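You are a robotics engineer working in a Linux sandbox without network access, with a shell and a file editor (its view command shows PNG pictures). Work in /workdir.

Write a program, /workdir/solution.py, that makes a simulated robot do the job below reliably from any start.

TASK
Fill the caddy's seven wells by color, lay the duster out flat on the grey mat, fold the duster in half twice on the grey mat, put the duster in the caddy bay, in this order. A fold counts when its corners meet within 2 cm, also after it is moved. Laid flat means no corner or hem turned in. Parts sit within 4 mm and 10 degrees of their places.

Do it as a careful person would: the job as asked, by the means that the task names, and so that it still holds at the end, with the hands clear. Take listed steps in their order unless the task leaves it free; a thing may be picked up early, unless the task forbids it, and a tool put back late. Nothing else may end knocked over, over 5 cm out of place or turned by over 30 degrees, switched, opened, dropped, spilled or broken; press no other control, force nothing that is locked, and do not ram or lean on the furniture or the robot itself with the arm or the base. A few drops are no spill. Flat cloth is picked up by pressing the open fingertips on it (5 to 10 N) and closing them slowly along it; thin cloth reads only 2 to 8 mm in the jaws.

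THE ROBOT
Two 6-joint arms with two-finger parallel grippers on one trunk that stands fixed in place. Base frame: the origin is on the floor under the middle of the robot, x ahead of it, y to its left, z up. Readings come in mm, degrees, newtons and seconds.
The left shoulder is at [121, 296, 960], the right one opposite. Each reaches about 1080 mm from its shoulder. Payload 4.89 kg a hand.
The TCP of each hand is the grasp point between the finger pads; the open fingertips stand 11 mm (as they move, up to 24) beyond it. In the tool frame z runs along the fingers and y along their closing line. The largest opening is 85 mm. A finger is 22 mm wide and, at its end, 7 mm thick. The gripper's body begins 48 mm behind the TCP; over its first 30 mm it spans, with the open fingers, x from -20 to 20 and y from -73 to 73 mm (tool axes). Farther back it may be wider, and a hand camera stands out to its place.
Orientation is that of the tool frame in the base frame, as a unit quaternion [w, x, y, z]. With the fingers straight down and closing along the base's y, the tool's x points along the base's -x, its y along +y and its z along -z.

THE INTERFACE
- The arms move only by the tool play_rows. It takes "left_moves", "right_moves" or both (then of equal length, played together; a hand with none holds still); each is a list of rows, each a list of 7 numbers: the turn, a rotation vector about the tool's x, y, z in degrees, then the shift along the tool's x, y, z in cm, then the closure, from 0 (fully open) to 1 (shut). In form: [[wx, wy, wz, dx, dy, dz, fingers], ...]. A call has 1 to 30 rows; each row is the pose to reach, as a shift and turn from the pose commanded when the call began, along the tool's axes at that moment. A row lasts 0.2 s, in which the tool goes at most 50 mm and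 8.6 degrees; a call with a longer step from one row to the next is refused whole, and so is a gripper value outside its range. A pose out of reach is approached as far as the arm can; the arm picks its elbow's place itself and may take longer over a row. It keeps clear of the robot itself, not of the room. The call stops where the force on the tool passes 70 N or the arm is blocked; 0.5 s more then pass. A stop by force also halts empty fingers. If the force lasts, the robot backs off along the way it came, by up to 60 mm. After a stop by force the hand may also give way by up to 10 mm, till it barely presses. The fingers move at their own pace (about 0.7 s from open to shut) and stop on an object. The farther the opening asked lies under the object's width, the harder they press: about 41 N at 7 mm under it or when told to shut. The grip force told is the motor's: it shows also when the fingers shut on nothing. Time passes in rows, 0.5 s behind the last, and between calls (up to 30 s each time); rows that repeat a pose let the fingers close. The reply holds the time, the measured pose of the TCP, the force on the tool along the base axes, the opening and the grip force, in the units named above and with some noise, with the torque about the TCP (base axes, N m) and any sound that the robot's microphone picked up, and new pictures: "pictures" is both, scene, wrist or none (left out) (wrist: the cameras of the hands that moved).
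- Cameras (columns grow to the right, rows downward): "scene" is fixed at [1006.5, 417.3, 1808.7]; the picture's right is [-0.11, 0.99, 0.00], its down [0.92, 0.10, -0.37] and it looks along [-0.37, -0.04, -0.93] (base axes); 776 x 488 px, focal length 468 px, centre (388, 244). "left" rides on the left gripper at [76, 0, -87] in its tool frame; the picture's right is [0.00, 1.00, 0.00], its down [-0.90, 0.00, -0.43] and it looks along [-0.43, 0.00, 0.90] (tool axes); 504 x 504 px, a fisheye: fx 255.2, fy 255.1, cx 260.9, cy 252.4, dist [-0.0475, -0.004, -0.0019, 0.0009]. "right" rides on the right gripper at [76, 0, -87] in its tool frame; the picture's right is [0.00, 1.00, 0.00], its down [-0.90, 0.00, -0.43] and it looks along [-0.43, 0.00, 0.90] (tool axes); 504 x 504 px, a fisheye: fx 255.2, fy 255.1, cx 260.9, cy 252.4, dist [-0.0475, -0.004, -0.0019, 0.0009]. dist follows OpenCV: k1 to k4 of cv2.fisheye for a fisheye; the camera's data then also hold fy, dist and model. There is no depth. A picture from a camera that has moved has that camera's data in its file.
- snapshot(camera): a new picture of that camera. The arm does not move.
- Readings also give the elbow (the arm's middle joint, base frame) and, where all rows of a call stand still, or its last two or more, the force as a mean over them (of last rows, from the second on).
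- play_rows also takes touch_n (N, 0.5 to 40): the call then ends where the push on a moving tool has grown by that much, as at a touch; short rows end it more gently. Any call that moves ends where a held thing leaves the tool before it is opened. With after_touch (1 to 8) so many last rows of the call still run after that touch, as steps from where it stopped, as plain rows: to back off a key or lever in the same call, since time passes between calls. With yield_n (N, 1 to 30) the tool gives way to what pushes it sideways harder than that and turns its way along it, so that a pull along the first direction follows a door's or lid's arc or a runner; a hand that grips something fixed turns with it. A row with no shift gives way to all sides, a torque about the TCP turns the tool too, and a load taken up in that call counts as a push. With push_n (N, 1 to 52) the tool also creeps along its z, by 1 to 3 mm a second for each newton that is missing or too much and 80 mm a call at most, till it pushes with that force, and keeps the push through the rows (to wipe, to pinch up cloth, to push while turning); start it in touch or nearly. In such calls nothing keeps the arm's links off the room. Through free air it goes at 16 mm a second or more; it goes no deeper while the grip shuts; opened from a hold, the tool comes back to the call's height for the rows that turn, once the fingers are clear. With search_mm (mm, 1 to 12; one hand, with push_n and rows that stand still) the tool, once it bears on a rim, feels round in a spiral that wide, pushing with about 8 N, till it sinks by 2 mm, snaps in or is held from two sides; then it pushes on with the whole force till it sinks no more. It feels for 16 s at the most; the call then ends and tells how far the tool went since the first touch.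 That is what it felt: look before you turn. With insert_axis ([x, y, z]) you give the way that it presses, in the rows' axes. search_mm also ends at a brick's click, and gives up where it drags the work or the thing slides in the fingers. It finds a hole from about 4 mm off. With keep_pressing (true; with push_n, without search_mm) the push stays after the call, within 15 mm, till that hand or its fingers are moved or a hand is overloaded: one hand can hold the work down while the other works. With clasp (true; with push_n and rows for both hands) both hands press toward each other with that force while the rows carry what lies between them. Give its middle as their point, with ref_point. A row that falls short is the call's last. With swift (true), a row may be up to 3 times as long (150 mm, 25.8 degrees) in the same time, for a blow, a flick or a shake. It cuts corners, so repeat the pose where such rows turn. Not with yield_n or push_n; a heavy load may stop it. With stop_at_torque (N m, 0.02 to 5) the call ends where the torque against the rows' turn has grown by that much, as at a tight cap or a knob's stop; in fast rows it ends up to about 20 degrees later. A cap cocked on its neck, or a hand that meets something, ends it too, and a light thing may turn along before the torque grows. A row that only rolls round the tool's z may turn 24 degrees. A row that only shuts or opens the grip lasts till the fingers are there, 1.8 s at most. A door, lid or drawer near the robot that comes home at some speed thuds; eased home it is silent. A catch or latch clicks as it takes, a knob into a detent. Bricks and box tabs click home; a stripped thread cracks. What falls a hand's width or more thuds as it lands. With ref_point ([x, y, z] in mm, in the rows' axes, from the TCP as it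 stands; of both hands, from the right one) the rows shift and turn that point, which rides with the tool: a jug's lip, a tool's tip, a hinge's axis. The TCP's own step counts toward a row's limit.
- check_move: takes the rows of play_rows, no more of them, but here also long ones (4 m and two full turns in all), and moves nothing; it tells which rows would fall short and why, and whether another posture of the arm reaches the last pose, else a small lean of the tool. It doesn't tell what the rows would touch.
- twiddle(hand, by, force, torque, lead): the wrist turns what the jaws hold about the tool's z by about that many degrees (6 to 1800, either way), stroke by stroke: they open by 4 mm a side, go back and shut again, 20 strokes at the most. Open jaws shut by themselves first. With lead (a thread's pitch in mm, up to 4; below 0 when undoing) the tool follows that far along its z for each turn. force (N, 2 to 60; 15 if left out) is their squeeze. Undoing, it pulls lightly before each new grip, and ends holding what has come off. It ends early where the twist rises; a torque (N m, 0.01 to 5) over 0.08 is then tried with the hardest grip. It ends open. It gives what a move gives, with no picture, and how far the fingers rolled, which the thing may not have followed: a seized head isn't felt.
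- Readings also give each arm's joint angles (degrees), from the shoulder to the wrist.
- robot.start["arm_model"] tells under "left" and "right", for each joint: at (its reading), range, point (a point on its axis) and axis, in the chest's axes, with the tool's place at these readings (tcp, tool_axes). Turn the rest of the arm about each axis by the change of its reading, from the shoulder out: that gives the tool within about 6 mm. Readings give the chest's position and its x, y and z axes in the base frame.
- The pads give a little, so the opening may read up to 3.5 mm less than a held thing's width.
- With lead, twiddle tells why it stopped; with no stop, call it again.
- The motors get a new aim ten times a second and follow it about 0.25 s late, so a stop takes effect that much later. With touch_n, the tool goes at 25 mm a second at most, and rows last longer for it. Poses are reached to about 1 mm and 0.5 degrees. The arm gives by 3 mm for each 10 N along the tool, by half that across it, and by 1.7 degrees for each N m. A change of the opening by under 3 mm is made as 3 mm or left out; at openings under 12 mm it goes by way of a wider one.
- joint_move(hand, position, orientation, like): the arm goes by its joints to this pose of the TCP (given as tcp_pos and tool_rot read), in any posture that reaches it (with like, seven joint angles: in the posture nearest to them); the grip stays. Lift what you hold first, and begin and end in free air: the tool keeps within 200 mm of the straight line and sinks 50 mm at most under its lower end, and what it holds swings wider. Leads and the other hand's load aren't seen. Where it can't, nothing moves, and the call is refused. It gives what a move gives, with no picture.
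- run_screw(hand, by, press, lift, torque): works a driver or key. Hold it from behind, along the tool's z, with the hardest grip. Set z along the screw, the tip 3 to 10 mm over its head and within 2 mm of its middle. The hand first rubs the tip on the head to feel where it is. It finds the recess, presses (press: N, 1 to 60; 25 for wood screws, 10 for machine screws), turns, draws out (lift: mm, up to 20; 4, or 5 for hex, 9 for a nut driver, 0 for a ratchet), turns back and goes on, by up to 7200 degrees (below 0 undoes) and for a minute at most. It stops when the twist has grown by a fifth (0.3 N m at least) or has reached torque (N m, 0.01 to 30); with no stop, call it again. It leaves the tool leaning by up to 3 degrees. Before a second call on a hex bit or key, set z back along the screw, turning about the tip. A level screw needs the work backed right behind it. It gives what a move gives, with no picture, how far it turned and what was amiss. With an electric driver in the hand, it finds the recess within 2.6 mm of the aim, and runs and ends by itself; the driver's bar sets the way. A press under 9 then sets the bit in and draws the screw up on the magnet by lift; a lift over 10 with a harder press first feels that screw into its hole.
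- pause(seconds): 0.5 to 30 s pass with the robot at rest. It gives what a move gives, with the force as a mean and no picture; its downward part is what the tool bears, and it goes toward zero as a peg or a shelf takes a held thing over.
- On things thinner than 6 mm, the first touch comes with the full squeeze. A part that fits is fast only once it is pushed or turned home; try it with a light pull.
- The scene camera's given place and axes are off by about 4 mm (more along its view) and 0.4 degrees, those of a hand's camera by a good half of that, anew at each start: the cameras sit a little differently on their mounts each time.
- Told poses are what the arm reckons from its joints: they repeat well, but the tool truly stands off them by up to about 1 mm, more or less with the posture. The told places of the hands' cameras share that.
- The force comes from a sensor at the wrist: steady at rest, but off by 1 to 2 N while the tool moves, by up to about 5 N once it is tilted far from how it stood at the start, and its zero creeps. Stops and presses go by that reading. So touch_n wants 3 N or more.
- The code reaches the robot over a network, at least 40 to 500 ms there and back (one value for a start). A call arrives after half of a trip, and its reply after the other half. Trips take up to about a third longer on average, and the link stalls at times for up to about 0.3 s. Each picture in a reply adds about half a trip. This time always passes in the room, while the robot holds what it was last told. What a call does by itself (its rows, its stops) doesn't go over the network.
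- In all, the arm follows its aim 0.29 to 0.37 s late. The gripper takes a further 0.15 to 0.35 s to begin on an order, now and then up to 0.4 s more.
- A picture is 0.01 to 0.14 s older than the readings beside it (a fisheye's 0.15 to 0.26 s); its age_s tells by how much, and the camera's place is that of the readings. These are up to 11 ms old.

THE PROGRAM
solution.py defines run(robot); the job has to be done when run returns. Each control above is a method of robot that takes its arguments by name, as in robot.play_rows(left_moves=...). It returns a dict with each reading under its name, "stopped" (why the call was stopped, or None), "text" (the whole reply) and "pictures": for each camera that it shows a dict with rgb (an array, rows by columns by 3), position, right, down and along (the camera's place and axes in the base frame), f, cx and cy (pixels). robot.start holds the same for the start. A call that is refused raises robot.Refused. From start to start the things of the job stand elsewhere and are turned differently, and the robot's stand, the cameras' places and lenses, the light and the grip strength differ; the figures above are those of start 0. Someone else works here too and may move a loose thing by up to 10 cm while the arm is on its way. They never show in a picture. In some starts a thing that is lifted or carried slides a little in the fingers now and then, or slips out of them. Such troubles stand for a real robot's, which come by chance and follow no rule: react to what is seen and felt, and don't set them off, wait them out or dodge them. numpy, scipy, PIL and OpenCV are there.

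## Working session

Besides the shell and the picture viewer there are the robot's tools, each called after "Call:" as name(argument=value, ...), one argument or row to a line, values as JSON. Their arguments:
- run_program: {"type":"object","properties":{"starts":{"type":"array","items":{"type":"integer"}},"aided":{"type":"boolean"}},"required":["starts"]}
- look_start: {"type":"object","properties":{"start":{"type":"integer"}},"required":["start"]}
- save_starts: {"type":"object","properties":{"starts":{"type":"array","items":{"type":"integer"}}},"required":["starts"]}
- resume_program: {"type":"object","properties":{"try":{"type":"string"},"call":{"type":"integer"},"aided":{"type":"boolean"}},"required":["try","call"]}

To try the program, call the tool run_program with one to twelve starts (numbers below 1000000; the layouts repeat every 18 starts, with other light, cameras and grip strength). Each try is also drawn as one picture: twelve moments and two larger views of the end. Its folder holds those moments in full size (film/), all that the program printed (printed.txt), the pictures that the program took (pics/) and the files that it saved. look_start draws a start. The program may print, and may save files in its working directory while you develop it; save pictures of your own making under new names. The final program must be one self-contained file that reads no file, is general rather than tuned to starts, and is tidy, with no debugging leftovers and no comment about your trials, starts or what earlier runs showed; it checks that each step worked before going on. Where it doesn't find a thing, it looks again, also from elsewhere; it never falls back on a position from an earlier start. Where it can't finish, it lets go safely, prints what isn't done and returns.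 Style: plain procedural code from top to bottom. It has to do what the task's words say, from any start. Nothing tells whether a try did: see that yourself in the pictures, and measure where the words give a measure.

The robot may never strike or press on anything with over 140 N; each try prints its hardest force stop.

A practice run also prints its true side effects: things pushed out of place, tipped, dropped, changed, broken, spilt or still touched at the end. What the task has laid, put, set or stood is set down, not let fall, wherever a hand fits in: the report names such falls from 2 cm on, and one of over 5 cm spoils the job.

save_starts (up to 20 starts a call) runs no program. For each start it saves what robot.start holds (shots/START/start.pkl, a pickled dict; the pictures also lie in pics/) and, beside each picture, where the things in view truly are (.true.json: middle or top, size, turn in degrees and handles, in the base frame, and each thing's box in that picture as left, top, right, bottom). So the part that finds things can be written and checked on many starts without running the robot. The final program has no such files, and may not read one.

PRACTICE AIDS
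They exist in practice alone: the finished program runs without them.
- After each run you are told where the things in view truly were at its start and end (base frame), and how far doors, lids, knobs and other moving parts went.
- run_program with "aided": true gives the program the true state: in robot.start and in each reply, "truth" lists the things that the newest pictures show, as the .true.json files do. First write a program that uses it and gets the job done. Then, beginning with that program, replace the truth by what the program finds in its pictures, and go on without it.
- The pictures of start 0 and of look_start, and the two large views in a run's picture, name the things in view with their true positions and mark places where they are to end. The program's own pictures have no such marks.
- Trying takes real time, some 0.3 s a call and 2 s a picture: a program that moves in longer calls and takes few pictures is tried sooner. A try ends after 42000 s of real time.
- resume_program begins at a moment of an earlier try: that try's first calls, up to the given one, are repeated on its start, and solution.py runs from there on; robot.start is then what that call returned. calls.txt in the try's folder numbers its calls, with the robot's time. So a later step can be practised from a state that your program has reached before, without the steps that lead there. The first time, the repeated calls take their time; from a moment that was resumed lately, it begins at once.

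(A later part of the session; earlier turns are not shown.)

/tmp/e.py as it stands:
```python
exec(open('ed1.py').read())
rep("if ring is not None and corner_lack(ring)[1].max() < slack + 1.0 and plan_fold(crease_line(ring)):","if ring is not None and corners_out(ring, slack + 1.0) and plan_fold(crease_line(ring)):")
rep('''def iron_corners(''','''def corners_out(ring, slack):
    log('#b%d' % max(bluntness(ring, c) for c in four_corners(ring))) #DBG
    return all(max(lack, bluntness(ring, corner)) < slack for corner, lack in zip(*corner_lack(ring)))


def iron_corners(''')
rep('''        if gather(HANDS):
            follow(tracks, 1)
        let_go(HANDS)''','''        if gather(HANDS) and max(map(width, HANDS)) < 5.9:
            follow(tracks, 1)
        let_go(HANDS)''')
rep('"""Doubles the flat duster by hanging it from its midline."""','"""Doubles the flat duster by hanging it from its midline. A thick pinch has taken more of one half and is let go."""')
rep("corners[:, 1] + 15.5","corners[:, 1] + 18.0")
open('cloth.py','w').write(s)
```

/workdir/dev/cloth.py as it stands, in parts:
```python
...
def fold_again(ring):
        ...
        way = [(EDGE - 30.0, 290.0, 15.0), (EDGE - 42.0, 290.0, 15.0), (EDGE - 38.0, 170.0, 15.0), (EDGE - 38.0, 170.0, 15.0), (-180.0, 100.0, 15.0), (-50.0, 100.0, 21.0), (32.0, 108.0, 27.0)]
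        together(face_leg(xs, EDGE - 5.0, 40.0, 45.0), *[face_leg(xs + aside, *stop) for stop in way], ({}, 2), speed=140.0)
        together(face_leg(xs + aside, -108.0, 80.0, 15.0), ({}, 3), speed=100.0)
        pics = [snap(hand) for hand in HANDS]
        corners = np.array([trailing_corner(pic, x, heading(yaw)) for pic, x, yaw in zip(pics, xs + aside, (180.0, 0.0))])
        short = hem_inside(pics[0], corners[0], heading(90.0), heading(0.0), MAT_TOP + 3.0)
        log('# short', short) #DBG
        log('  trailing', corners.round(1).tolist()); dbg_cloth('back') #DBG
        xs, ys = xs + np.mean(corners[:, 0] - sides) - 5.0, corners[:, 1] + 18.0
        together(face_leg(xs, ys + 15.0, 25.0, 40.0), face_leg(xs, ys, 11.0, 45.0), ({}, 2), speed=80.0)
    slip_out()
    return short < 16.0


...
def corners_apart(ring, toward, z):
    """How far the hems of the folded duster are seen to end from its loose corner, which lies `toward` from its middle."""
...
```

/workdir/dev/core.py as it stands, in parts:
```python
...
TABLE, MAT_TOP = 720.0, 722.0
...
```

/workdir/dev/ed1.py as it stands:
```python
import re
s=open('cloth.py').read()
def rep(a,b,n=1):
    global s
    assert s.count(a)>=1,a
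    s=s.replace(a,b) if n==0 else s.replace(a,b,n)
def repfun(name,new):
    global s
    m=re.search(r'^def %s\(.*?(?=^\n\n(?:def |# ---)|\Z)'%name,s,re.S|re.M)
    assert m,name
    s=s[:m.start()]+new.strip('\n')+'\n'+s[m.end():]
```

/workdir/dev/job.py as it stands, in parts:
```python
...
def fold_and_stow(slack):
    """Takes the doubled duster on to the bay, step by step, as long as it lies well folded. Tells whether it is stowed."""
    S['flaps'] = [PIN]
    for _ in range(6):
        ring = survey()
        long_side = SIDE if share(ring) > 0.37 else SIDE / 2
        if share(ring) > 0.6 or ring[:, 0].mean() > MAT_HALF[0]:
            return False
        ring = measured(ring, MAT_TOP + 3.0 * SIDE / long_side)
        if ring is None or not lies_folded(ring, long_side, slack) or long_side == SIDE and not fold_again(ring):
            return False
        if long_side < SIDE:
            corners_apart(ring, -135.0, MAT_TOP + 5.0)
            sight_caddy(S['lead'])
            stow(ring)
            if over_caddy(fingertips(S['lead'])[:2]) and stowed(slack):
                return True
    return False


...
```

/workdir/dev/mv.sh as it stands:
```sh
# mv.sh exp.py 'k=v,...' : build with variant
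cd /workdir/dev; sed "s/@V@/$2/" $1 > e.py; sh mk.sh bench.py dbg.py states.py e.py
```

```bash
cd /workdir/dev; cat t48.py; python3 t48.py 152 153 154 155 156 2>&1 | tail -50
```

```text
# stow: corners before, hanging, after (sorted by layer order in the packet: bottom..top)
import sys,glob,re,numpy as np
for run in sys.argv[1:]:
  for f in sorted(glob.glob('/workdir/runs/%s_start*/log.txt'%run)):
    s=int(re.search(r'start(\d+)',f)[1]); st={}
    for l in open(f):
        w=l.split()
        if len(w)>2 and w[1]=='TRUE' and '(' in l:
            st[w[2]]=np.array([list(map(int,m)) for m in re.findall(r'\((-?\d+),(-?\d+),(-?\d+)\)',l)]); st[w[2]+'a']=int(re.search(r'all (\d+)',l)[1]); st[w[2]+'w']=l.split(' w ')[1].strip()
            if w[2]=='stowed' and 'hanging' in st and 'flat' in st:
                F=st['flat']; # layers: right half is... 
                far=F[:,1]>F[:,1].mean(); right=F[:,0]>F[:,0].mean()
                try: o=[np.flatnonzero(a&b)[0] for a,b in((far,right),(far,~right),(~far,~right),(~far,right))]
                except: continue
                fm=lambda C:' '.join('(%3d,%3d,%2d)'%tuple(c) for c in C)
                P=st['packet'][o]; P=P-[*np.median(P[:,:2],0).astype(int),0]; P=np.c_[P[:,1],-P[:,0],P[:,2]]
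                print(run,s,'D' if s%18 in(0,2,4,5,8,11,13,17) else 'H',w[0],sc,'H',fm(st['hanging'][o]-[*st['hanging'][o][0,:2],0]),'| B%2d'%st['stoweda'],fm(st['stowed'][o]-[433,-37,4]))
        if len(w)>2 and w[1]=='scooped': sc=w[2]
152 174 H 318 6.4 H (  0,  0,23) (-37, 17,42) (-23, -2,29) (-15,  4,27) | B40 (  1,-19, 1) ( 21, 16, 1) (  0,  0, 1) (  5, -3, 1)
152 175 D 475 3.7 H (  0,  0,34) ( -5, 15,39) ( -3,-22,33) (-15,-19,30) | B18 ( 15,-18, 1) ( 17, -4, 2) ( 14,-13,18) ( 11, -7,13)
152 177 H 389 4.8 H (  0,  0,31) ( -2,  3,35) (-11,-24,32) (  6,-11,53) | B28 ( 11,-11, 1) ( 13,-10, 1) ( 17, -2,21) ( 29,-20, 3)
152 178 H 521 7.1 H (  0,  0,33) ( -6, 16,34) (  3,-11,30) ( -4,  1,31) | B10 (  8, -4, 5) ( 13,  2, 1) (  9, -6, 7) (  7,  0, 6)
152 179 D 473 6.7 H (  0,  0,30) ( -9, 22,39) ( 31,-17,26) ( 10,-18,21) | B26 ( 14, -6, 1) ( 17, -1, 1) (  5,-24, 5) (  7, -9, 3)
152 180 D 339 4.4 H (  0,  0,29) ( -3, 14,29) ( -2,-24,27) (  2, -4,24) | B 7 ( 10, -6, 1) ( 13,  0, 1) (  8,  1, 2) (  7,  0, 1)
152 181 H 629 3.6 H (  0,  0,31) (  8, 29,41) (  2,-23,33) (  8, -4,29) | B14 ( 10, -5, 1) ( 16, -2, 1) ( 14, -3,15) ( 11, -7, 2)
152 182 D 312 7.9 H (  0,  0,29) (  6, 22,33) ( -2, -6,32) ( -3,  2,29) | B 7 ( 10, -7, 1) ( 14, -4, 1) (  8, -2, 1) ( 10,  0, 1)
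152 185 D 342 2.9 H (  0,  0,24) (  7, 14,27) (-14,  1,36) ( -3,  1,26) | B 9 (  7, -6, 3) ( 11, -7, 1) (  8, -2, 9) (  7, -2, 4)
153 186 H 329 6.4>3.2 H (  0,  0,30) (-24,  6,37) (-14,-16,30) (-11,-16,30) | B22 ( 10, -9, 1) ( 19, 12, 1) ( 10,  8, 1) ( 14,  7, 1)
153 186 H 357 6.4>3.2 H (  0,  0,30) (-24,  6,37) (-14,-16,30) (-11,-16,30) | B20 (  0,  3, 1) ( 11, 20, 1) (  0, 19, 1) (  4, 19, 1)
153 187 H 312 4.3>4.0 H (  0,  0,33) ( -9, 15,38) ( 26,-16,37) (  1,  1,31) | B15 (  8, -4, 4) ( 12,  1, 1) (  7,-13, 6) (  4, -7, 3)
153 187 H 341 4.3>4.0 H (  0,  0,33) ( -9, 15,38) ( 26,-16,37) (  1,  1,31) | B12 ( -7, 12, 4) ( -2, 17, 1) ( -6, 10, 5) (-11,  9, 4)
153 189 H 604 8.0>4.0 H (  0,  0,15) (-16, -8,23) (  4,-50,49) (  2,-18, 9) | B45 (  2, -5, 2) ( 11,  4, 7) ( 36, 16, 1) ( -2, -6,13)
153 189 H 638 8.0>4.0 H (  0,  0,15) (-16, -8,23) (  4,-50,49) (  2,-18, 9) | B47 (-16, 12, 2) ( -7, 19, 5) ( 21, 34,21) (-13, 10,17)
153 190 H 619 3.6>3.1 H (  0,  0,31) (  4, 15,34) ( -6, -5,37) ( 10, -3,27) | B 8 (  8, -5, 4) ( 12, -8, 3) (  8, -1, 4) (  6, -7, 5)
153 190 H 653 3.6>3.1 H (  0,  0,31) (  4, 15,34) ( -6, -5,37) ( 10, -3,27) | B 9 (  2,  2, 4) (  6,  0, 3) (  2,  9, 3) (  0,  2, 5)
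153 194 H 731 4.3>2.7 H (  0,  0, 2) (-22,  1,11) (-28,-20,83) (  4,-17, 1) | B68 (-16,-61,25) (-15,-32, 1) ( 41,-29,14) (-17,-58,38)
153 194 H 1442 6.6>3.1 H (  0,  0,16) ( -9, 19,17) ( -1,-10,39) ( 30, -4,46) | B44 ( -1,-28,17) (  2,-25,13) ( 20,-13,13) ( 11,-55, 3)
153 194 H 1470 6.6>3.1 H (  0,  0,16) ( -9, 19,17) ( -1,-10,39) ( 30, -4,46) | B44 ( -9,-16,19) (-14,-13,14) ( -5,  6, 7) ( -6,-38, 3)
153 195 H 591 3.7>3.7 H (  0,  0,30) ( -6,  4,32) ( -4,-28,30) (  1,-14,29) | B 8 ( 12, -9, 1) ( 17, -5, 1) ( 10, -5, 5) ( 14, -7, 2)
153 195 H 623 3.7>3.7 H (  0,  0,30) ( -6,  4,32) ( -4,-28,30) (  1,-14,29) | B 9 (  0,  1, 1) (  5,  6, 1) ( -3, 10, 1) (  2,  4, 1)
153 196 H 369 3.6>3.6 H (  0,  0,34) (  1, 25,45) ( -1,-16,33) ( -3,  2,33) | B 8 (  7, -2, 1) ( 10,  2, 1) (  4, -2, 5) (  6,  2, 1)
153 196 H 397 3.6>3.6 H (  0,  0,34) (  1, 25,45) ( -1,-16,33) ( -3,  2,33) | B 7 (  0,  4, 1) (  3,  9, 1) ( -4,  8, 3) ( -2,  8, 1)
154 202 D 877 3.1>2.8 H (  0,  0,31) (-10,  4,33) (  6,-35,25) (  9,-21,27) | B15 ( 11,  1, 2) ( 15,  6, 1) (  4, -2,10) (  8, -7, 3)
154 204 H 583 4.5>4.5 H (  0,  0,27) (  4, 27,36) (  0,-15,26) ( -1,-13,21) | B 9 ( -1,-15, 1) (  6,-11, 1) ( -1,-15, 4) ( -3,-11, 2)
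155 198 D 465 3.2>3.2 H (  0,  0,22) (  3, 22,26) (-17,-12,32) ( -4,  1,26) | B18 (  1,-19, 2) (  6,-21, 1) (  2, -4, 7) (  1,-14, 3)
155 200 D 320 3.1>2.9 H (  0,  0,32) ( -4, 10,35) ( 23,-22,34) (  2, -1,31) | B24 (  8, -7, 1) ( 12, -1, 1) (  6,-25, 4) (  7, -9, 1)
155 201 H 296 4.4>4.0 H (  0,  0,25) (  9, 17,29) (-13, -9,33) ( -1,  0,28) | B17 (  8,  0, 1) ( 15,  1, 1) ( 14, 14, 9) ( 11,  6, 3)
155 201 H 871 3.2>2.8 H (  0,  0,33) ( -9,  4,37) ( 11,-30,34) ( -7, -9,33) | B22 ( 12,  6, 1) ( 18,  8, 1) ( 11, -8,15) ( 11, 11, 3)
155 202 D 332 2.8>2.8 H (  0,  0,35) (  0, 18,39) ( 39,-17,35) (  2,  0,34) | B29 ( 12, -5, 1) ( 16,  0, 1) (  7,-29, 3) ( 10, -5, 1)
155 202 D 925 2.8>2.8 H (  0,  0,31) (  3, 18,38) (  2,-29,57) ( -7,-11,28) | B44 ( 11, -7, 8) ( 18, -2, 1) ( 46, 19,15) ( 12,  3,13)
155 203 D 591 3.5>3.5 H (  0,  0,33) ( -4, 10,39) ( -7,-36,29) ( -4,-31,27) | B12 ( 16,  4, 1) ( 19,  8, 1) ( 11,  4, 9) ( 11,  0, 5)
155 204 H 366 3.8>3.8 H (  0,  0,30) ( -4, 14,36) ( 22,-14,38) (  7,-15,27) | B28 (  5,-13, 1) ( 10,-10, 1) (  1,-37, 4) (  1,-18, 1)
155 204 H 1042 3.2>3.2 H (  0,  0,30) (-11,  2,20) ( -3,-16,51) ( 10, -4,50) | B31 (  9,-13, 3) (  0, -9, 1) ( 28, -8, 7) ( 26,-26, 3)
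155 205 H 312 4.8>4.5 H (  0,  0,24) ( 16, 17,33) (-34,-34,46) ( -5, -5,26) | B19 ( 11, -1, 1) ( 18, -1, 1) ( 22, 13, 8) ( 13,  1, 8)
155 207 H 362 3.1>3.1 H (  0,  0,38) ( -3, 32,41) (  4,-10,31) (  0,  1,30) | B10 ( 14,  0, 4) ( 21,  6, 1) ( 13,  2, 7) ( 15,  4, 4)
155 208 H 530 3.9>3.7 H (  0,  0,45) (-16, 25,34) ( 27,-10,42) (  3,  0,26) | B42 ( 19,-12, 9) ( 17,  8, 1) (  9,-34, 5) (  6, -5, 4)
156 199 H 300 2.7>2.7 H (  0,  0, 3) (  4,  7, 1) ( 19,  7, 3) ( -2,  2, 4) | B19 ( 12, 10, 3) ( 16, 16, 1) ( 28, 16, 3) (  9, 11, 4)
156 202 D 434 3.1>2.8 H (  0,  0, 2) (  6,  6, 1) ( 26,  9,10) ( 28,  7, 4) | B30 ( -2,  0, 2) (  3,  2, 1) ( 24,  4, 8) ( 28,  1, 4)
156 203 D 417 3.5>3.2 H (  0,  0, 1) (  4,  7, 1) ( -4, -4, 2) ( -2, -3, 1) | B12 (  7,  5, 1) ( 10, 10, 1) (  3,  0, 2) (  4,  1, 2)
156 206 D 451 2.9>2.5 H (  0,  0, 1) (  5,  6, 1) ( 22, 22, 5) (  3,  7,10) | B37 (  2, -9, 1) (  5, -6, 1) ( 28, 18, 3) (  4, -1,10)
```

```bash
cd /workdir/dev; python3 - <<'E'
exec(open('ed1.py').read())
rep("corners[:, 1] + 18.0","corners[:, 1] + 12.5")
open('cloth.py','w').write(s)
j=open('job.py').read()
j=j.replace("""            corners_apart(ring, -135.0, MAT_TOP + 5.0)
""","""            if corners_apart(ring, -135.0, MAT_TOP + 5.0) > 24.0:
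                return False
""")
open('job.py','w').write(j)
E
sh mv.sh job.py 'wells=0,until=420,over=70.'
```

```text
(no output)
```

Call:
run_program(
  starts=[210,211,212,213,214,215,216,217,218,219,220,221],
  aided=true,
)

```text
start 210: the program ran to its end; ended at 422 s after 151 calls; force stops 0; side effects: none; picture: runs/157_start210/film.png
truly, at the start (base frame, mm): paint pot middle [1041.0, -430.0, 746.0], turned -14.0 degrees; paint pot middle [968.0, -416.0, 746.0], turned 100.0 degrees; paint pot middle [967.0, -336.0, 746.0], turned -107.0 degrees; wax stick middle [985.0, -276.0, 745.0], turned -5.0 degrees; wax stick middle [842.0, -351.0, 745.0], turned -118.0 degrees; wax stick middle [900.0, -352.0, 745.0], turned 67.0 degrees; wax stick middle [842.0, -272.0, 745.0], turned -175.0 degrees; duster middle [660.0, -335.0, 734.0], its own corners [[606.0, -266.0, 721.0], [552.0, -324.0, 721.0], [778.0, -352.0, 722.0], [774.0, -263.0, 722.0]], 36% lying open; grey mat top [798.0, -25.0, 722.0], turned -90.0 degrees; caddy bay top [686.0, -533.0, 726.0], turned -90.0 degrees; touch-up caddy middle [748.0, -533.0, 738.0], turned -90.0 degrees
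truly, at the end (base frame, mm): paint pot middle [1041.0, -430.0, 746.0], turned -14.0 degrees; paint pot middle [968.0, -416.0, 746.0], turned 100.0 degrees; paint pot middle [967.0, -336.0, 746.0], turned -107.0 degrees; wax stick middle [985.0, -276.0, 745.0], turned -5.0 degrees; wax stick middle [842.0, -351.0, 745.0], turned -118.0 degrees; wax stick middle [900.0, -352.0, 745.0], turned 67.0 degrees; wax stick middle [842.0, -272.0, 745.0], turned -175.0 degrees; duster middle [779.0, -22.0, 724.0], its own corners [[636.0, 130.0, 723.0], [640.0, -162.0, 735.0], [930.0, -166.0, 723.0], [930.0, 117.0, 724.0]], 97% lying open; grey mat top [798.0, -25.0, 722.0], turned -90.0 degrees; caddy bay top [686.0, -533.0, 726.0], turned -90.0 degrees; touch-up caddy middle [748.0, -533.0, 738.0], turned -90.0 degrees
Not done: the duster does not lie flat

start 211: the program ran to its end; ended at 230 s after 95 calls; force stops 0; side effects: tu cloth on the floor; picture: runs/157_start211/film.png
truly, at the start (base frame, mm): paint pot middle [918.0, 485.0, 746.0], turned 63.0 degrees; paint pot middle [1021.0, 385.0, 746.0], turned 161.0 degrees; paint pot middle [913.0, 379.0, 746.0], turned 136.0 degrees; wax stick middle [815.0, 363.0, 745.0], turned -50.0 degrees; wax stick middle [863.0, 449.0, 745.0], turned 92.0 degrees; wax stick middle [769.0, 385.0, 745.0], turned -51.0 degrees; wax stick middle [809.0, 424.0, 745.0], turned -178.0 degrees; duster middle [693.0, 235.0, 735.0], its own corners [[622.0, 258.0, 721.0], [614.0, 168.0, 720.0], [805.0, 282.0, 722.0], [725.0, 358.0, 722.0]], 35% lying open; grey mat top [582.0, 547.0, 722.0], turned -45.0 degrees; caddy bay top [862.0, 108.0, 726.0], turned -45.0 degrees; work shorts middle [310.0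, 776.0, 746.0], its own corners (two of the hem, then the upper outer ends) [[384.0, 811.0, 721.0], [265.0, 680.0, 721.0], [314.0, 787.0, 741.0], [342.0, 773.0, 748.0]], the middle of its top edge [389.0, 798.0, 744.0], 21% lying open
truly, at the end (base frame, mm): paint pot middle [918.0, 485.0, 746.0], turned 63.0 degrees; paint pot middle [1021.0, 385.0, 746.0], turned 161.0 degrees; paint pot middle [913.0, 379.0, 746.0], turned 136.0 degrees; wax stick middle [815.0, 363.0, 745.0], turned -50.0 degrees; wax stick middle [863.0, 449.0, 745.0], turned 92.0 degrees; wax stick middle [768.0, 388.0, 745.0], turned -53.0 degrees; wax stick middle [809.0, 424.0, 745.0], turned -178.0 degrees; duster middle [431.0, 43.0, 12.0], its own corners [[514.0, -78.0, 8.0], [302.0, 8.0, 4.0], [367.0, -28.0, 1.0], [546.0, 186.0, 3.0]], 42% lying open; grey mat top [582.0, 547.0, 722.0], turned -45.0 degrees; caddy bay top [862.0, 108.0, 726.0], turned -45.0 degrees; folded work shorts middle [71.0, 1007.0, 744.0], turned -44.0 degrees; folded work shorts middle [63.0, 1006.0, 728.0], turned -46.0 degrees; work shorts middle [310.0, 776.0, 746.0], its own corners (two of the hem, then the upper outer ends) [[384.0, 811.0, 721.0], [265.0, 680.0, 721.0], [314.0, 787.0, 741.0], [342.0, 773.0, 748.0]], the middle of its top edge [389.0, 798.0, 744.0], 21% lying open
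Not done: the duster is not to be seen

start 212: the program ran to its end; ended at 307 s after 117 calls; force stops 0; side effects: tu cloth is still touched; picture: runs/157_start212/film.png
truly, at the start (base frame, mm): paint pot middle [988.0, -287.0, 746.0], turned 8.0 degrees; paint pot middle [1055.0, -306.0, 746.0], turned -9.0 degrees; paint pot middle [923.0, -250.0, 746.0], turned -110.0 degrees; wax stick middle [827.0, -295.0, 745.0], turned -34.0 degrees; wax stick middle [942.0, -407.0, 745.0], turned 156.0 degrees; wax stick middle [900.0, -335.0, 745.0], turned -41.0 degrees; wax stick middle [866.0, -264.0, 745.0], turned -91.0 degrees; duster middle [675.0, -315.0, 734.0], its own corners [[666.0, -255.0, 721.0], [585.0, -308.0, 720.0], [796.0, -339.0, 721.0], [762.0, -219.0, 725.0]], 34% lying open; grey mat top [798.0, -25.0, 722.0], turned -90.0 degrees; caddy bay top [686.0, -533.0, 726.0], turned -90.0 degrees
truly, at the end (base frame, mm): paint pot middle [988.0, -287.0, 746.0], turned 8.0 degrees; paint pot middle [1055.0, -306.0, 746.0], turned -9.0 degrees; paint pot middle [923.0, -250.0, 746.0], turned -110.0 degrees; wax stick middle [827.0, -295.0, 745.0], turned -34.0 degrees; wax stick middle [942.0, -407.0, 745.0], turned 156.0 degrees; wax stick middle [900.0, -335.0, 745.0], turned -41.0 degrees; wax stick middle [866.0, -264.0, 745.0], turned -91.0 degrees; duster middle [391.0, 656.0, 888.0], its own corners [[345.0, 674.0, 831.0], [375.0, 606.0, 712.0], [389.0, 670.0, 794.0], [345.0, 726.0, 1034.0]], 17% lying open; grey mat top [798.0, -25.0, 722.0], turned -90.0 degrees; caddy bay top [686.0, -533.0, 726.0], turned -90.0 degrees
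Not done: the duster is not to be seen

start 213: the program ran to its end; ended at 480 s after 173 calls; force stops 0; side effects: none; picture: runs/157_start213/film.png
truly, at the start (base frame, mm): paint pot middle [890.0, -378.0, 746.0], turned -28.0 degrees; paint pot middle [978.0, -368.0, 746.0], turned 137.0 degrees; paint pot middle [961.0, -300.0, 746.0], turned 168.0 degrees; wax stick middle [1068.0, -219.0, 745.0], turned 138.0 degrees; wax stick middle [936.0, -242.0, 745.0], turned -168.0 degrees; wax stick middle [1013.0, -471.0, 745.0], turned -151.0 degrees; wax stick middle [836.0, -300.0, 745.0], turned -41.0 degrees; duster middle [681.0, -345.0, 735.0], its own corners [[651.0, -284.0, 721.0], [570.0, -345.0, 721.0], [791.0, -365.0, 721.0], [773.0, -251.0, 722.0]], 35% lying open; grey mat top [798.0, -25.0, 722.0], turned -90.0 degrees; caddy bay top [686.0, -533.0, 726.0], turned -90.0 degrees; touch-up caddy middle [748.0, -533.0, 738.0], turned -90.0 degrees
truly, at the end (base frame, mm): paint pot middle [890.0, -378.0, 746.0], turned -28.0 degrees; paint pot middle [978.0, -368.0, 746.0], turned 137.0 degrees; paint pot middle [961.0, -300.0, 746.0], turned 168.0 degrees; wax stick middle [1068.0, -219.0, 745.0], turned 138.0 degrees; wax stick middle [936.0, -242.0, 745.0], turned -168.0 degrees; wax stick middle [1013.0, -471.0, 745.0], turned -151.0 degrees; wax stick middle [836.0, -300.0, 745.0], turned -41.0 degrees; duster middle [681.0, -536.0, 730.0], its own corners [[744.0, -458.0, 735.0], [732.0, -476.0, 730.0], [753.0, -465.0, 729.0], [738.0, -463.0, 737.0]], 26% lying open; grey mat top [798.0, -25.0, 722.0], turned -90.0 degrees; caddy bay top [686.0, -533.0, 726.0], turned -90.0 degrees

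start 214: the program ran to its end; ended at 514 s after 207 calls; force stops 0; side effects: none; picture: runs/157_start214/film.png
truly, at the start (base frame, mm): paint pot middle [891.0, -264.0, 746.0], turned 147.0 degrees; paint pot middle [972.0, -309.0, 746.0], turned -97.0 degrees; paint pot middle [1021.0, -219.0, 746.0], turned 138.0 degrees; wax stick middle [949.0, -381.0, 745.0], turned -38.0 degrees; wax stick middle [960.0, -441.0, 745.0], turned 1.0 degrees; wax stick middle [875.0, -202.0, 745.0], turned -125.0 degrees; wax stick middle [955.0, -223.0, 745.0], turned -73.0 degrees; duster middle [698.0, -271.0, 735.0], its own corners [[681.0, -230.0, 721.0], [599.0, -257.0, 721.0], [819.0, -298.0, 721.0], [796.0, -196.0, 721.0]], 33% lying open; grey mat top [798.0, 25.0, 722.0], turned -90.0 degrees; caddy bay top [686.0, -483.0, 726.0], turned -90.0 degrees; touch-up caddy middle [748.0, -483.0, 738.0], turned -90.0 degrees
truly, at the end (base frame, mm): paint pot middle [891.0, -264.0, 746.0], turned 147.0 degrees; paint pot middle [972.0, -309.0, 746.0], turned -97.0 degrees; paint pot middle [1021.0, -219.0, 746.0], turned 138.0 degrees; wax stick middle [949.0, -381.0, 745.0], turned -38.0 degrees; wax stick middle [960.0, -441.0, 745.0], turned 1.0 degrees; wax stick middle [875.0, -202.0, 745.0], turned -125.0 degrees; wax stick middle [955.0, -223.0, 745.0], turned -73.0 degrees; duster middle [689.0, -482.0, 729.0], its own corners [[754.0, -411.0, 727.0], [756.0, -408.0, 728.0], [760.0, -412.0, 742.0], [756.0, -412.0, 727.0]], 25% lying open; grey mat top [798.0, 25.0, 722.0], turned -90.0 degrees; caddy bay top [686.0, -483.0, 726.0], turned -90.0 degrees; touch-up caddy middle [748.0, -483.0, 738.0], turned -90.0 degrees

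start 215: the program ran to its end; ended at 638 s after 224 calls; force stops 0; side effects: none; picture: runs/157_start215/film.png
truly, at the start (base frame, mm): paint pot middle [833.0, 389.0, 746.0], turned -99.0 degrees; paint pot middle [912.0, 368.0, 746.0], turned 2.0 degrees; paint pot middle [917.0, 500.0, 746.0], turned -123.0 degrees; wax stick middle [863.0, 464.0, 745.0], turned -153.0 degrees; wax stick middle [904.0, 440.0, 745.0], turned -104.0 degrees; wax stick middle [1037.0, 457.0, 745.0], turned 47.0 degrees; wax stick middle [991.0, 475.0, 745.0], turned 53.0 degrees; duster middle [696.0, 246.0, 734.0], its own corners [[641.0, 277.0, 721.0], [607.0, 188.0, 721.0], [794.0, 305.0, 722.0], [713.0, 374.0, 722.0]], 35% lying open; grey mat top [582.0, 547.0, 722.0], turned -45.0 degrees; caddy bay top [862.0, 108.0, 726.0], turned -45.0 degrees
truly, at the end (base frame, mm): paint pot middle [833.0, 389.0, 746.0], turned -99.0 degrees; paint pot middle [912.0, 368.0, 746.0], turned 2.0 degrees; paint pot middle [917.0, 500.0, 746.0], turned -123.0 degrees; wax stick middle [863.0, 464.0, 745.0], turned -153.0 degrees; wax stick middle [904.0, 440.0, 745.0], turned -104.0 degrees; wax stick middle [1037.0, 457.0, 745.0], turned 47.0 degrees; wax stick middle [991.0, 475.0, 745.0], turned 53.0 degrees; duster middle [864.0, 113.0, 729.0], its own corners [[858.0, 210.0, 731.0], [861.0, 212.0, 732.0], [872.0, 214.0, 727.0], [868.0, 211.0, 728.0]], 26% lying open; grey mat top [582.0, 547.0, 722.0], turned -45.0 degrees; caddy bay top [862.0, 108.0, 726.0], turned -45.0 degrees; folded work shorts middle [71.0, 1007.0, 744.0], turned -44.0 degrees; folded work shorts middle [63.0, 1006.0, 728.0], turned -46.0 degrees; work shorts middle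 [310.0, 776.0, 746.0], its own corners (two of the hem, then the upper outer ends) [[384.0, 811.0, 721.0], [265.0, 680.0, 721.0], [314.0, 787.0, 741.0], [342.0, 773.0, 748.0]], the middle of its top edge [389.0, 798.0, 744.0], 21% lying open

start 216: the program ran to its end; ended at 405 s after 154 calls; force stops 0; side effects: none; picture: runs/157_start216/film.png
truly, at the start (base frame, mm): paint pot middle [902.0, 544.0, 746.0], turned -174.0 degrees; paint pot middle [1018.0, 430.0, 746.0], turned 88.0 degrees; paint pot middle [834.0, 450.0, 746.0], turned -53.0 degrees; wax stick middle [976.0, 555.0, 745.0], turned -111.0 degrees; wax stick middle [899.0, 426.0, 745.0], turned 79.0 degrees; wax stick middle [957.0, 597.0, 745.0], turned 116.0 degrees; wax stick middle [907.0, 341.0, 745.0], turned 9.0 degrees; duster middle [750.0, 270.0, 736.0], its own corners [[678.0, 295.0, 721.0], [650.0, 208.0, 721.0], [849.0, 327.0, 722.0], [785.0, 398.0, 722.0]], 35% lying open; grey mat top [582.0, 547.0, 722.0], turned -45.0 degrees; caddy bay top [862.0, 108.0, 726.0], turned -45.0 degrees; work shorts middle [310.0, 776.0, 746.0], its own corners (two of the hem, then the upper outer ends) [[384.0, 811.0, 721.0], [265.0, 680.0, 721.0], [314.0, 787.0, 741.0], [342.0, 773.0, 748.0]], the middle of its top edge [389.0, 798.0, 744.0], 21% lying open
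truly, at the end (base frame, mm): paint pot middle [902.0, 544.0, 746.0], turned -174.0 degrees; paint pot middle [1018.0, 430.0, 746.0], turned 88.0 degrees; paint pot middle [834.0, 450.0, 746.0], turned -53.0 degrees; wax stick middle [976.0, 555.0, 745.0], turned -111.0 degrees; wax stick middle [899.0, 426.0, 745.0], turned 79.0 degrees; wax stick middle [957.0, 597.0, 745.0], turned 116.0 degrees; wax stick middle [907.0, 341.0, 745.0], turned 9.0 degrees; duster middle [864.0, 109.0, 729.0], its own corners [[861.0, 211.0, 735.0], [865.0, 207.0, 727.0], [860.0, 207.0, 729.0], [862.0, 207.0, 729.0]], 27% lying open; grey mat top [582.0, 547.0, 722.0], turned -45.0 degrees; caddy bay top [862.0, 108.0, 726.0], turned -45.0 degrees; folded work shorts middle [71.0, 1007.0, 744.0], turned -44.0 degrees; folded work shorts middle [63.0, 1006.0, 728.0], turned -46.0 degrees; work shorts middle [310.0, 776.0, 746.0], its own corners (two of the hem, then the upper outer ends) [[384.0, 811.0, 721.0], [265.0, 680.0, 721.0], [314.0, 787.0, 741.0], [342.0, 773.0, 748.0]], the middle of its top edge [389.0, 798.0, 744.0], 21% lying open

start 217: the program ran to its end; ended at 505 s after 197 calls; force stops 0; side effects: none; picture: runs/157_start217/film.png
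truly, at the start (base frame, mm): paint pot middle [1037.0, -258.0, 746.0], turned 143.0 degrees; paint pot middle [923.0, -332.0, 746.0], turned -59.0 degrees; paint pot middle [851.0, -309.0, 746.0], turned 107.0 degrees; wax stick middle [900.0, -214.0, 745.0], turned -147.0 degrees; wax stick middle [949.0, -225.0, 745.0], turned -159.0 degrees; wax stick middle [1001.0, -323.0, 745.0], turned 23.0 degrees; wax stick middle [954.0, -394.0, 745.0], turned -109.0 degrees; duster middle [661.0, -273.0, 737.0], its own corners [[632.0, -238.0, 721.0], [553.0, -273.0, 721.0], [792.0, -291.0, 721.0], [759.0, -190.0, 722.0]], 32% lying open; grey mat top [798.0, 25.0, 722.0], turned -90.0 degrees; caddy bay top [686.0, -483.0, 726.0], turned -90.0 degrees; touch-up caddy middle [748.0, -483.0, 738.0], turned -90.0 degrees
truly, at the end (base frame, mm): paint pot middle [1037.0, -258.0, 746.0], turned 143.0 degrees; paint pot middle [923.0, -332.0, 746.0], turned -59.0 degrees; paint pot middle [851.0, -309.0, 746.0], turned 107.0 degrees; wax stick middle [900.0, -214.0, 745.0], turned -147.0 degrees; wax stick middle [949.0, -225.0, 745.0], turned -159.0 degrees; wax stick middle [1001.0, -323.0, 745.0], turned 23.0 degrees; wax stick middle [954.0, -394.0, 745.0], turned -109.0 degrees; duster middle [690.0, -484.0, 729.0], its own corners [[764.0, -417.0, 727.0], [759.0, -416.0, 727.0], [759.0, -411.0, 729.0], [759.0, -410.0, 730.0]], 27% lying open; grey mat top [798.0, 25.0, 722.0], turned -90.0 degrees; caddy bay top [686.0, -483.0, 726.0], turned -90.0 degrees; touch-up caddy middle [748.0, -483.0, 738.0], turned -90.0 degrees

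start 218: the program ran to its end; ended at 479 s after 195 calls; force stops 0; side effects: none; picture: runs/157_start218/film.png
truly, at the start (base frame, mm): paint pot middle [976.0, 505.0, 746.0], turned -54.0 degrees; paint pot middle [882.0, 413.0, 746.0], turned -129.0 degrees; paint pot middle [1037.0, 422.0, 746.0], turned 6.0 degrees; wax stick middle [801.0, 396.0, 745.0], turned -110.0 degrees; wax stick middle [822.0, 462.0, 745.0], turned 156.0 degrees; wax stick middle [890.0, 506.0, 745.0], turned -163.0 degrees; wax stick middle [864.0, 334.0, 745.0], turned 62.0 degrees; duster middle [702.0, 249.0, 734.0], its own corners [[645.0, 282.0, 721.0], [618.0, 176.0, 721.0], [809.0, 311.0, 722.0], [704.0, 382.0, 722.0]], 36% lying open; grey mat top [582.0, 547.0, 722.0], turned -45.0 degrees; caddy bay top [862.0, 108.0, 726.0], turned -45.0 degrees; work shorts middle [310.0, 776.0, 746.0], its own corners (two of the hem, then the upper outer ends) [[384.0, 811.0, 721.0], [265.0, 680.0, 721.0], [314.0, 787.0, 741.0], [342.0, 773.0, 748.0]], the middle of its top edge [389.0, 799.0, 744.0], 21% lying open; touch-up caddy middle [906.0, 152.0, 738.0], turned -45.0 degrees
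truly, at the end (base frame, mm): paint pot middle [976.0, 505.0, 746.0], turned -54.0 degrees; paint pot middle [882.0, 413.0, 746.0], turned -129.0 degrees; paint pot middle [1037.0, 422.0, 746.0], turned 6.0 degrees; wax stick middle [801.0, 396.0, 745.0], turned -110.0 degrees; wax stick middle [822.0, 462.0, 745.0], turned 156.0 degrees; wax stick middle [890.0, 506.0, 745.0], turned -163.0 degrees; wax stick middle [864.0, 334.0, 745.0], turned 62.0 degrees; duster middle [861.0, 109.0, 729.0], its own corners [[860.0, 207.0, 734.0], [861.0, 211.0, 727.0], [858.0, 206.0, 727.0], [863.0, 208.0, 727.0]], 27% lying open; grey mat top [582.0, 547.0, 722.0], turned -45.0 degrees; caddy bay top [862.0, 108.0, 726.0], turned -45.0 degrees; folded work shorts middle [71.0, 1007.0, 744.0], turned -44.0 degrees; folded work shorts middle [63.0, 1006.0, 728.0], turned -46.0 degrees; work shorts middle [310.0, 776.0, 746.0], its own corners (two of the hem, then the upper outer ends) [[384.0, 811.0, 721.0], [265.0, 680.0, 721.0], [314.0, 787.0, 741.0], [342.0, 773.0, 748.0]], the middle of its top edge [389.0, 799.0, 744.0], 21% lying open

start 219: the program ran to its end; ended at 387 s after 150 calls; force stops 0; side effects: none; picture: runs/157_start219/film.png
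truly, at the start (base frame, mm): paint pot middle [931.0, -249.0, 746.0], turned -151.0 degrees; paint pot middle [926.0, -325.0, 746.0], turned 73.0 degrees; paint pot middle [1018.0, -252.0, 746.0], turned 13.0 degrees; wax stick middle [869.0, -263.0, 745.0], turned -116.0 degrees; wax stick middle [827.0, -264.0, 745.0], turned -18.0 degrees; wax stick middle [1026.0, -364.0, 745.0], turned 45.0 degrees; wax stick middle [830.0, -346.0, 745.0], turned -105.0 degrees; duster middle [654.0, -272.0, 735.0], its own corners [[638.0, -208.0, 721.0], [557.0, -256.0, 721.0], [773.0, -309.0, 721.0], [727.0, -180.0, 722.0]], 32% lying open; grey mat top [798.0, 25.0, 722.0], turned -90.0 degrees; caddy bay top [686.0, -483.0, 726.0], turned -90.0 degrees; touch-up caddy middle [748.0, -483.0, 738.0], turned -90.0 degrees
truly, at the end (base frame, mm): paint pot middle [931.0, -249.0, 746.0], turned -151.0 degrees; paint pot middle [926.0, -325.0, 746.0], turned 73.0 degrees; paint pot middle [1018.0, -252.0, 746.0], turned 13.0 degrees; wax stick middle [869.0, -263.0, 745.0], turned -116.0 degrees; wax stick middle [827.0, -264.0, 745.0], turned -18.0 degrees; wax stick middle [1026.0, -364.0, 745.0], turned 45.0 degrees; wax stick middle [830.0, -346.0, 745.0], turned -105.0 degrees; duster middle [687.0, -479.0, 729.0], its own corners [[752.0, -408.0, 728.0], [755.0, -408.0, 730.0], [760.0, -406.0, 734.0], [755.0, -411.0, 728.0]], 26% lying open; grey mat top [798.0, 25.0, 722.0], turned -90.0 degrees; caddy bay top [686.0, -483.0, 726.0], turned -90.0 degrees; touch-up caddy middle [748.0, -483.0, 738.0], turned -90.0 degrees

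start 220: the program ran to its end; ended at 462 s after 193 calls; force stops 0; side effects: none; picture: runs/157_start220/film.png
truly, at the start (base frame, mm): paint pot middle [943.0, 476.0, 746.0], turned 171.0 degrees; paint pot middle [767.0, 414.0, 746.0], turned -110.0 degrees; paint pot middle [876.0, 512.0, 746.0], turned -42.0 degrees; wax stick middle [897.0, 418.0, 745.0], turned -79.0 degrees; wax stick middle [1024.0, 444.0, 745.0], turned -57.0 degrees; wax stick middle [818.0, 451.0, 745.0], turned 143.0 degrees; wax stick middle [993.0, 343.0, 745.0], turned 149.0 degrees; duster middle [702.0, 254.0, 734.0], its own corners [[618.0, 275.0, 721.0], [609.0, 188.0, 721.0], [796.0, 315.0, 721.0], [699.0, 380.0, 728.0]], 37% lying open; grey mat top [582.0, 547.0, 722.0], turned -45.0 degrees; caddy bay top [862.0, 108.0, 726.0], turned -45.0 degrees
truly, at the end (base frame, mm): paint pot middle [943.0, 476.0, 746.0], turned 171.0 degrees; paint pot middle [767.0, 414.0, 746.0], turned -110.0 degrees; paint pot middle [876.0, 512.0, 746.0], turned -42.0 degrees; wax stick middle [897.0, 418.0, 745.0], turned -79.0 degrees; wax stick middle [1024.0, 444.0, 745.0], turned -57.0 degrees; wax stick middle [818.0, 451.0, 745.0], turned 143.0 degrees; wax stick middle [993.0, 343.0, 745.0], turned 149.0 degrees; duster middle [567.0, 522.0, 723.0], its own corners [[365.0, 483.0, 730.0], [601.0, 338.0, 740.0], [771.0, 565.0, 723.0], [527.0, 725.0, 734.0]], 99% lying open; grey mat top [582.0, 547.0, 722.0], turned -45.0 degrees; caddy bay top [862.0, 108.0, 726.0], turned -45.0 degrees; folded work shorts middle [71.0, 1007.0, 744.0], turned -44.0 degrees; folded work shorts middle [63.0, 1006.0, 728.0], turned -46.0 degrees; work shorts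 middle [310.0, 776.0, 746.0], its own corners (two of the hem, then the upper outer ends) [[384.0, 811.0, 721.0], [265.0, 680.0, 721.0], [314.0, 787.0, 741.0], [342.0, 773.0, 748.0]], the middle of its top edge [389.0, 798.0, 744.0], 21% lying open
Not done: the duster does not lie flat

start 221: the program ran to its end; ended at 434 s after 177 calls; force stops 0; side effects: none; picture: runs/157_start221/film.png
truly, at the start (base frame, mm): paint pot middle [936.0, 420.0, 746.0], turned 73.0 degrees; paint pot middle [863.0, 345.0, 746.0], turned -86.0 degrees; paint pot middle [847.0, 467.0, 746.0], turned -79.0 degrees; wax stick middle [1041.0, 483.0, 745.0], turned 9.0 degrees; wax stick middle [928.0, 497.0, 745.0], turned 20.0 degrees; wax stick middle [898.0, 585.0, 745.0], turned -138.0 degrees; wax stick middle [793.0, 375.0, 745.0], turned -44.0 degrees; duster middle [707.0, 240.0, 736.0], its own corners [[630.0, 251.0, 721.0], [630.0, 160.0, 721.0], [795.0, 314.0, 721.0], [693.0, 366.0, 722.0]], 36% lying open; grey mat top [582.0, 547.0, 722.0], turned -45.0 degrees; caddy bay top [862.0, 108.0, 726.0], turned -45.0 degrees; work shorts middle [310.0, 776.0, 746.0], its own corners (two of the hem, then the upper outer ends) [[384.0, 811.0, 721.0], [265.0, 680.0, 721.0], [314.0, 787.0, 741.0], [342.0, 773.0, 748.0]], the middle of its top edge [389.0, 798.0, 744.0], 21% lying open
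truly, at the end (base frame, mm): paint pot middle [936.0, 420.0, 746.0], turned 73.0 degrees; paint pot middle [863.0, 345.0, 746.0], turned -86.0 degrees; paint pot middle [847.0, 467.0, 746.0], turned -79.0 degrees; wax stick middle [1041.0, 483.0, 745.0], turned 9.0 degrees; wax stick middle [928.0, 497.0, 745.0], turned 20.0 degrees; wax stick middle [898.0, 585.0, 745.0], turned -138.0 degrees; wax stick middle [793.0, 375.0, 745.0], turned -44.0 degrees; duster middle [870.0, 104.0, 729.0], its own corners [[870.0, 208.0, 735.0], [864.0, 198.0, 727.0], [859.0, 200.0, 728.0], [867.0, 206.0, 728.0]], 26% lying open; grey mat top [582.0, 547.0, 722.0], turned -45.0 degrees; caddy bay top [862.0, 108.0, 726.0], turned -45.0 degrees; folded work shorts middle [71.0, 1007.0, 744.0], turned -44.0 degrees; folded work shorts middle [63.0, 1006.0, 728.0], turned -46.0 degrees; work shorts middle [310.0, 776.0, 746.0], its own corners (two of the hem, then the upper outer ends) [[384.0, 811.0, 721.0], [265.0, 680.0, 721.0], [314.0, 787.0, 741.0], [342.0, 773.0, 748.0]], the middle of its top edge [389.0, 798.0, 744.0], 21% lying open
```

```bash
cd /workdir/dev; W=1100 python3 st.py 157; python3 t55.py 157; python3 t48.py 157
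```

```text
210 H # bench [-1.2 -0.3] 0.02 36 d 80 L2.1 99(5) #b11 99 L4.3 95(7) L4.5 90(6) L2.4 TROUBLE
211 D # bench [1.3 0.6] -0.16 35 d 75 L5.6 96(15) #i15 42 # second look # second look # second look # second look # second look SHORT # second look TROUBLE
212 H # bench [3.5 0.2] -0.01 34 d 59 L6.1 74 L6.3 95(12) #i9 #i12 16 # second look # second look # second look # second look # second look TROUBLE
213 H # bench [-0.8 -0.4] 0.17 35 d 74 L2.3 96(5) #b3 F 89 L1.9 100(9) #b8 F 49/p25 # over [21. 23.] # faces [2.1, 2.4] 2.8 # short 0.0 26/a29 # apart [0.0, 0.5] P26/a29 # fold seen 1.5 24.5 s3.6>3.6 # bay [145. 145. 156. 154.] [-76.86 -87.22] [85.07 75.74] B26/a23 # apart [0.0, 7.5] #DONE
214 H # bench [ 1.2 -0.9] 0.32 33 d 49 L3.7 53 L3.1 56 L1.8 99(6) #b2 F 52/p24 # over [26. 17.] # faces [2.4, 1.9] 2.8 # short 0.0 26/a18 # apart [0.0, 0.0] P26/a18 # fold seen 0.0 24.5 s6.4>2.9 25/a18 # apart [0.0, 0.0] P25/a18 # fold seen -1.0 21.0 s2.9>2.9 # bay [152. 157. 159. 151.] [-77.94 -81.68] [81.06 80.12] B25/a16 # apart [4.0, 2.0] #DONE
215 D # bench [-1.3 0. ] 0.16 35 d 70 L7.2 84 L5.5 98(19) #i19 98(20) L5.5 99(16) #i16 SHORT 99(6) #b7 F 51/p10 # over [20. 22.] SHORT # faces [2.4, 2.4] 2.8 # short 9.0 25/a13 # apart [0.0, 0.0] P25/a13 # fold seen -1.0 24.5 s5.6>4.9 26/a20 # apart [0.0, 3.0] P26/a20 # fold seen -3.5 21.0 s3.1>2.8 # bay [161. 163. 164. 153.] [-82.41 -84.06] [80.58 81.9 ] B26/a15 # apart [4.5, 11.5] #DONE
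216 D # bench [0.9 0.6] -0.14 35 d 75 L2.9 99(7) #b4 F 51/p12 # over [18. 16.] SHORT SHORT # faces [2.0, 2.4] 2.8 # short 7.0 26/a15 # apart [0.0, 0.0] P26/a15 # fold seen 1.0 24.5 s6.8>6.0 26/a18 # apart [0.0, 0.0] P26/a18 # fold seen -1.0 21.0 s3.6>3.6 # bay [158. 158. 158. 155.] [-80.38 -82.61] [80.61 80.17] B27/a9 # apart [3.0, 4.5] #DONE
217 H # bench [ 1.7 -0.3] 0.03 32 d 75 L3.9 82 L2.6 98(6) L4.7 98(5) #b4 F 51/p7 # over [17. 21.] # faces [2.0, 2.0] 2.8 # short 0.0 27/a12 # apart [0.0, 0.0] P27/a12 # fold seen 1.0 24.5 s6.0>5.2 26/a18 # apart [0.0, 0.0] P26/a18 # fold seen -2.5 21.0 s2.8>2.8 # bay [154. 155. 157. 152.] [-77.4 -80.47] [80.59 79. ] B27/a9 # apart [0.5, 2.5] #DONE
218 D # bench [ 1. -0.5] 0.25 36 d 74 L2.7 89 L2.4 99(18) #i18 99(8) #b4 F 49/p16 # over [21. 17.] SHORT SHORT # faces [2.4, 2.1] 2.8 # short 0.0 27/a15 # apart [0.0, 2.0] P27/a15 # fold seen 1.0 24.5 s6.0>2.7 26/a17 # apart [0.0, 0.0] P26/a17 # fold seen -2.5 21.0 s2.7>2.4 # bay [153. 157. 158. 152.] [-77.39 -80.84] [80.6 78.05] B27/a8 # apart [3.0, 4.0] #DONE
219 H # bench [ 1. -0.9] 0.38 32 d 76 L2.1 98(5) #b4 F 52/p10 # over [24. 18.] # faces [2.2, 1.9] 2.8 # short 0.0 26/a12 # apart [0.0, 0.0] P26/a12 # fold seen -0.5 24.5 s6.7>3.0 26/a16 # apart [0.0, 0.0] P26/a16 # fold seen -2.5 21.0 s3.3>3.0 # bay [157. 158. 157. 151.] [-81.53 -82.05] [78.42 80.95] B26/a10 # apart [3.5, 0.0] #DONE
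220 D # bench [ 0.3 -0.7] 0.37 37 d 77 L2.2 98(10) #i10 99(9) #b16 99 L5.4 98(13) #i13 99(10) L5.4 96(21) #i21 96(10) #b13 96 L6.7 TROUBLE
221 D # bench [-0.6 1.4] -0.3 36 d 60 L2.9 99(5) #b2 F 51/p10 # over [19. 14.] SHORT SHORT # faces [2.3, 2.1] 2.8 # short 8.5 26/a15 # apart [0.0, 0.0] P26/a15 # fold seen 1.5 24.5 s6.1>2.3 26/a18 # apart [0.5, 0.0] P26/a18 # fold seen -2.5 21.0 s7.6>6.7 25/a20 # apart [0.0, 0.0] P25/a20 # fold seen -3.5 17.5 s2.3>2.3 # bay [151. 155. 168. 151.] [-72.72 -85.44] [84.23 82.56] B26/a15 # apart [3.5, 3.5] #DONE
157 213 H 469 3.6>3.6 H (  0,  0, 5) (-15, 21, 4) ( -8,  7,11) (-21, 11,11) | B23 ( 17,-28, 4) (  6, -7, 3) (  4,-22,11) ( -1,-16, 9)
157 214 H 503 2.9>2.9 H (  0,  0, 2) (  2,  6, 1) ( -3,  5,15) ( -5,  1, 3) | B16 (  4, -5, 1) (  5, -3, 1) (  5,  1,16) (  1, -3, 2)
157 215 D 625 3.1>2.8 H (  0,  0, 1) (  0,  5, 1) ( -7, -5, 6) ( -7,-10, 6) | B15 (  6,  3, 2) (  6,  8, 1) (  0, -1, 6) ( -1, -5, 5)
157 216 D 391 3.6>3.6 H (  0,  0, 2) (  5,  8, 1) ( -2,  5, 9) (  0,  3, 3) | B 9 (  5, -7, 3) (  8, -4, 1) (  3, -4, 9) (  6, -6, 3)
157 217 H 496 2.8>2.8 H (  0,  0, 1) (  0,  6, 1) ( -6,  1, 2) ( -7,  0, 2) | B 9 ( 10, -2, 1) ( 11,  3, 1) (  4, -2, 4) (  5, -2, 3)
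157 218 D 468 2.7>2.4 H (  0,  0, 1) (  5,  7, 1) (  0,  1, 6) ( -3,  6, 1) | B 8 (  5, -8, 1) (  7, -3, 1) (  5, -5, 8) (  3, -2, 1)
157 219 H 377 3.3>3.0 H (  0,  0, 2) (  2,  5, 1) ( -3,  7, 8) ( -3,  1, 4) | B10 (  1, -7, 2) (  4, -4, 2) ( -1,  1, 8) (  1, -4, 4)
157 221 D 421 2.3>2.3 H (  0,  0, 2) (  8,  7, 2) (  6, 17, 9) (  1, 10, 3) | B15 (  7,-13, 2) ( 12,-11, 1) ( 10,  0, 9) (  9, -4, 2)Traceback (most recent call last):
  File "/workdir/dev/t55.py", line 10, in <module>
    st[w[2]]=np.array([list(map(int,m)) for m in re.findall(r'\((-?\d+),(-?\d+),(-?\d+)\)',l)]); st[w[2]+'top']=float(re.search(r'top ([\d.]+)',l)[1])
                                                                                                                      ~~~~~~~~~~~~~~~~~~~~~~~~~~~~^^^
TypeError: 'NoneType' object is not subscriptable
```

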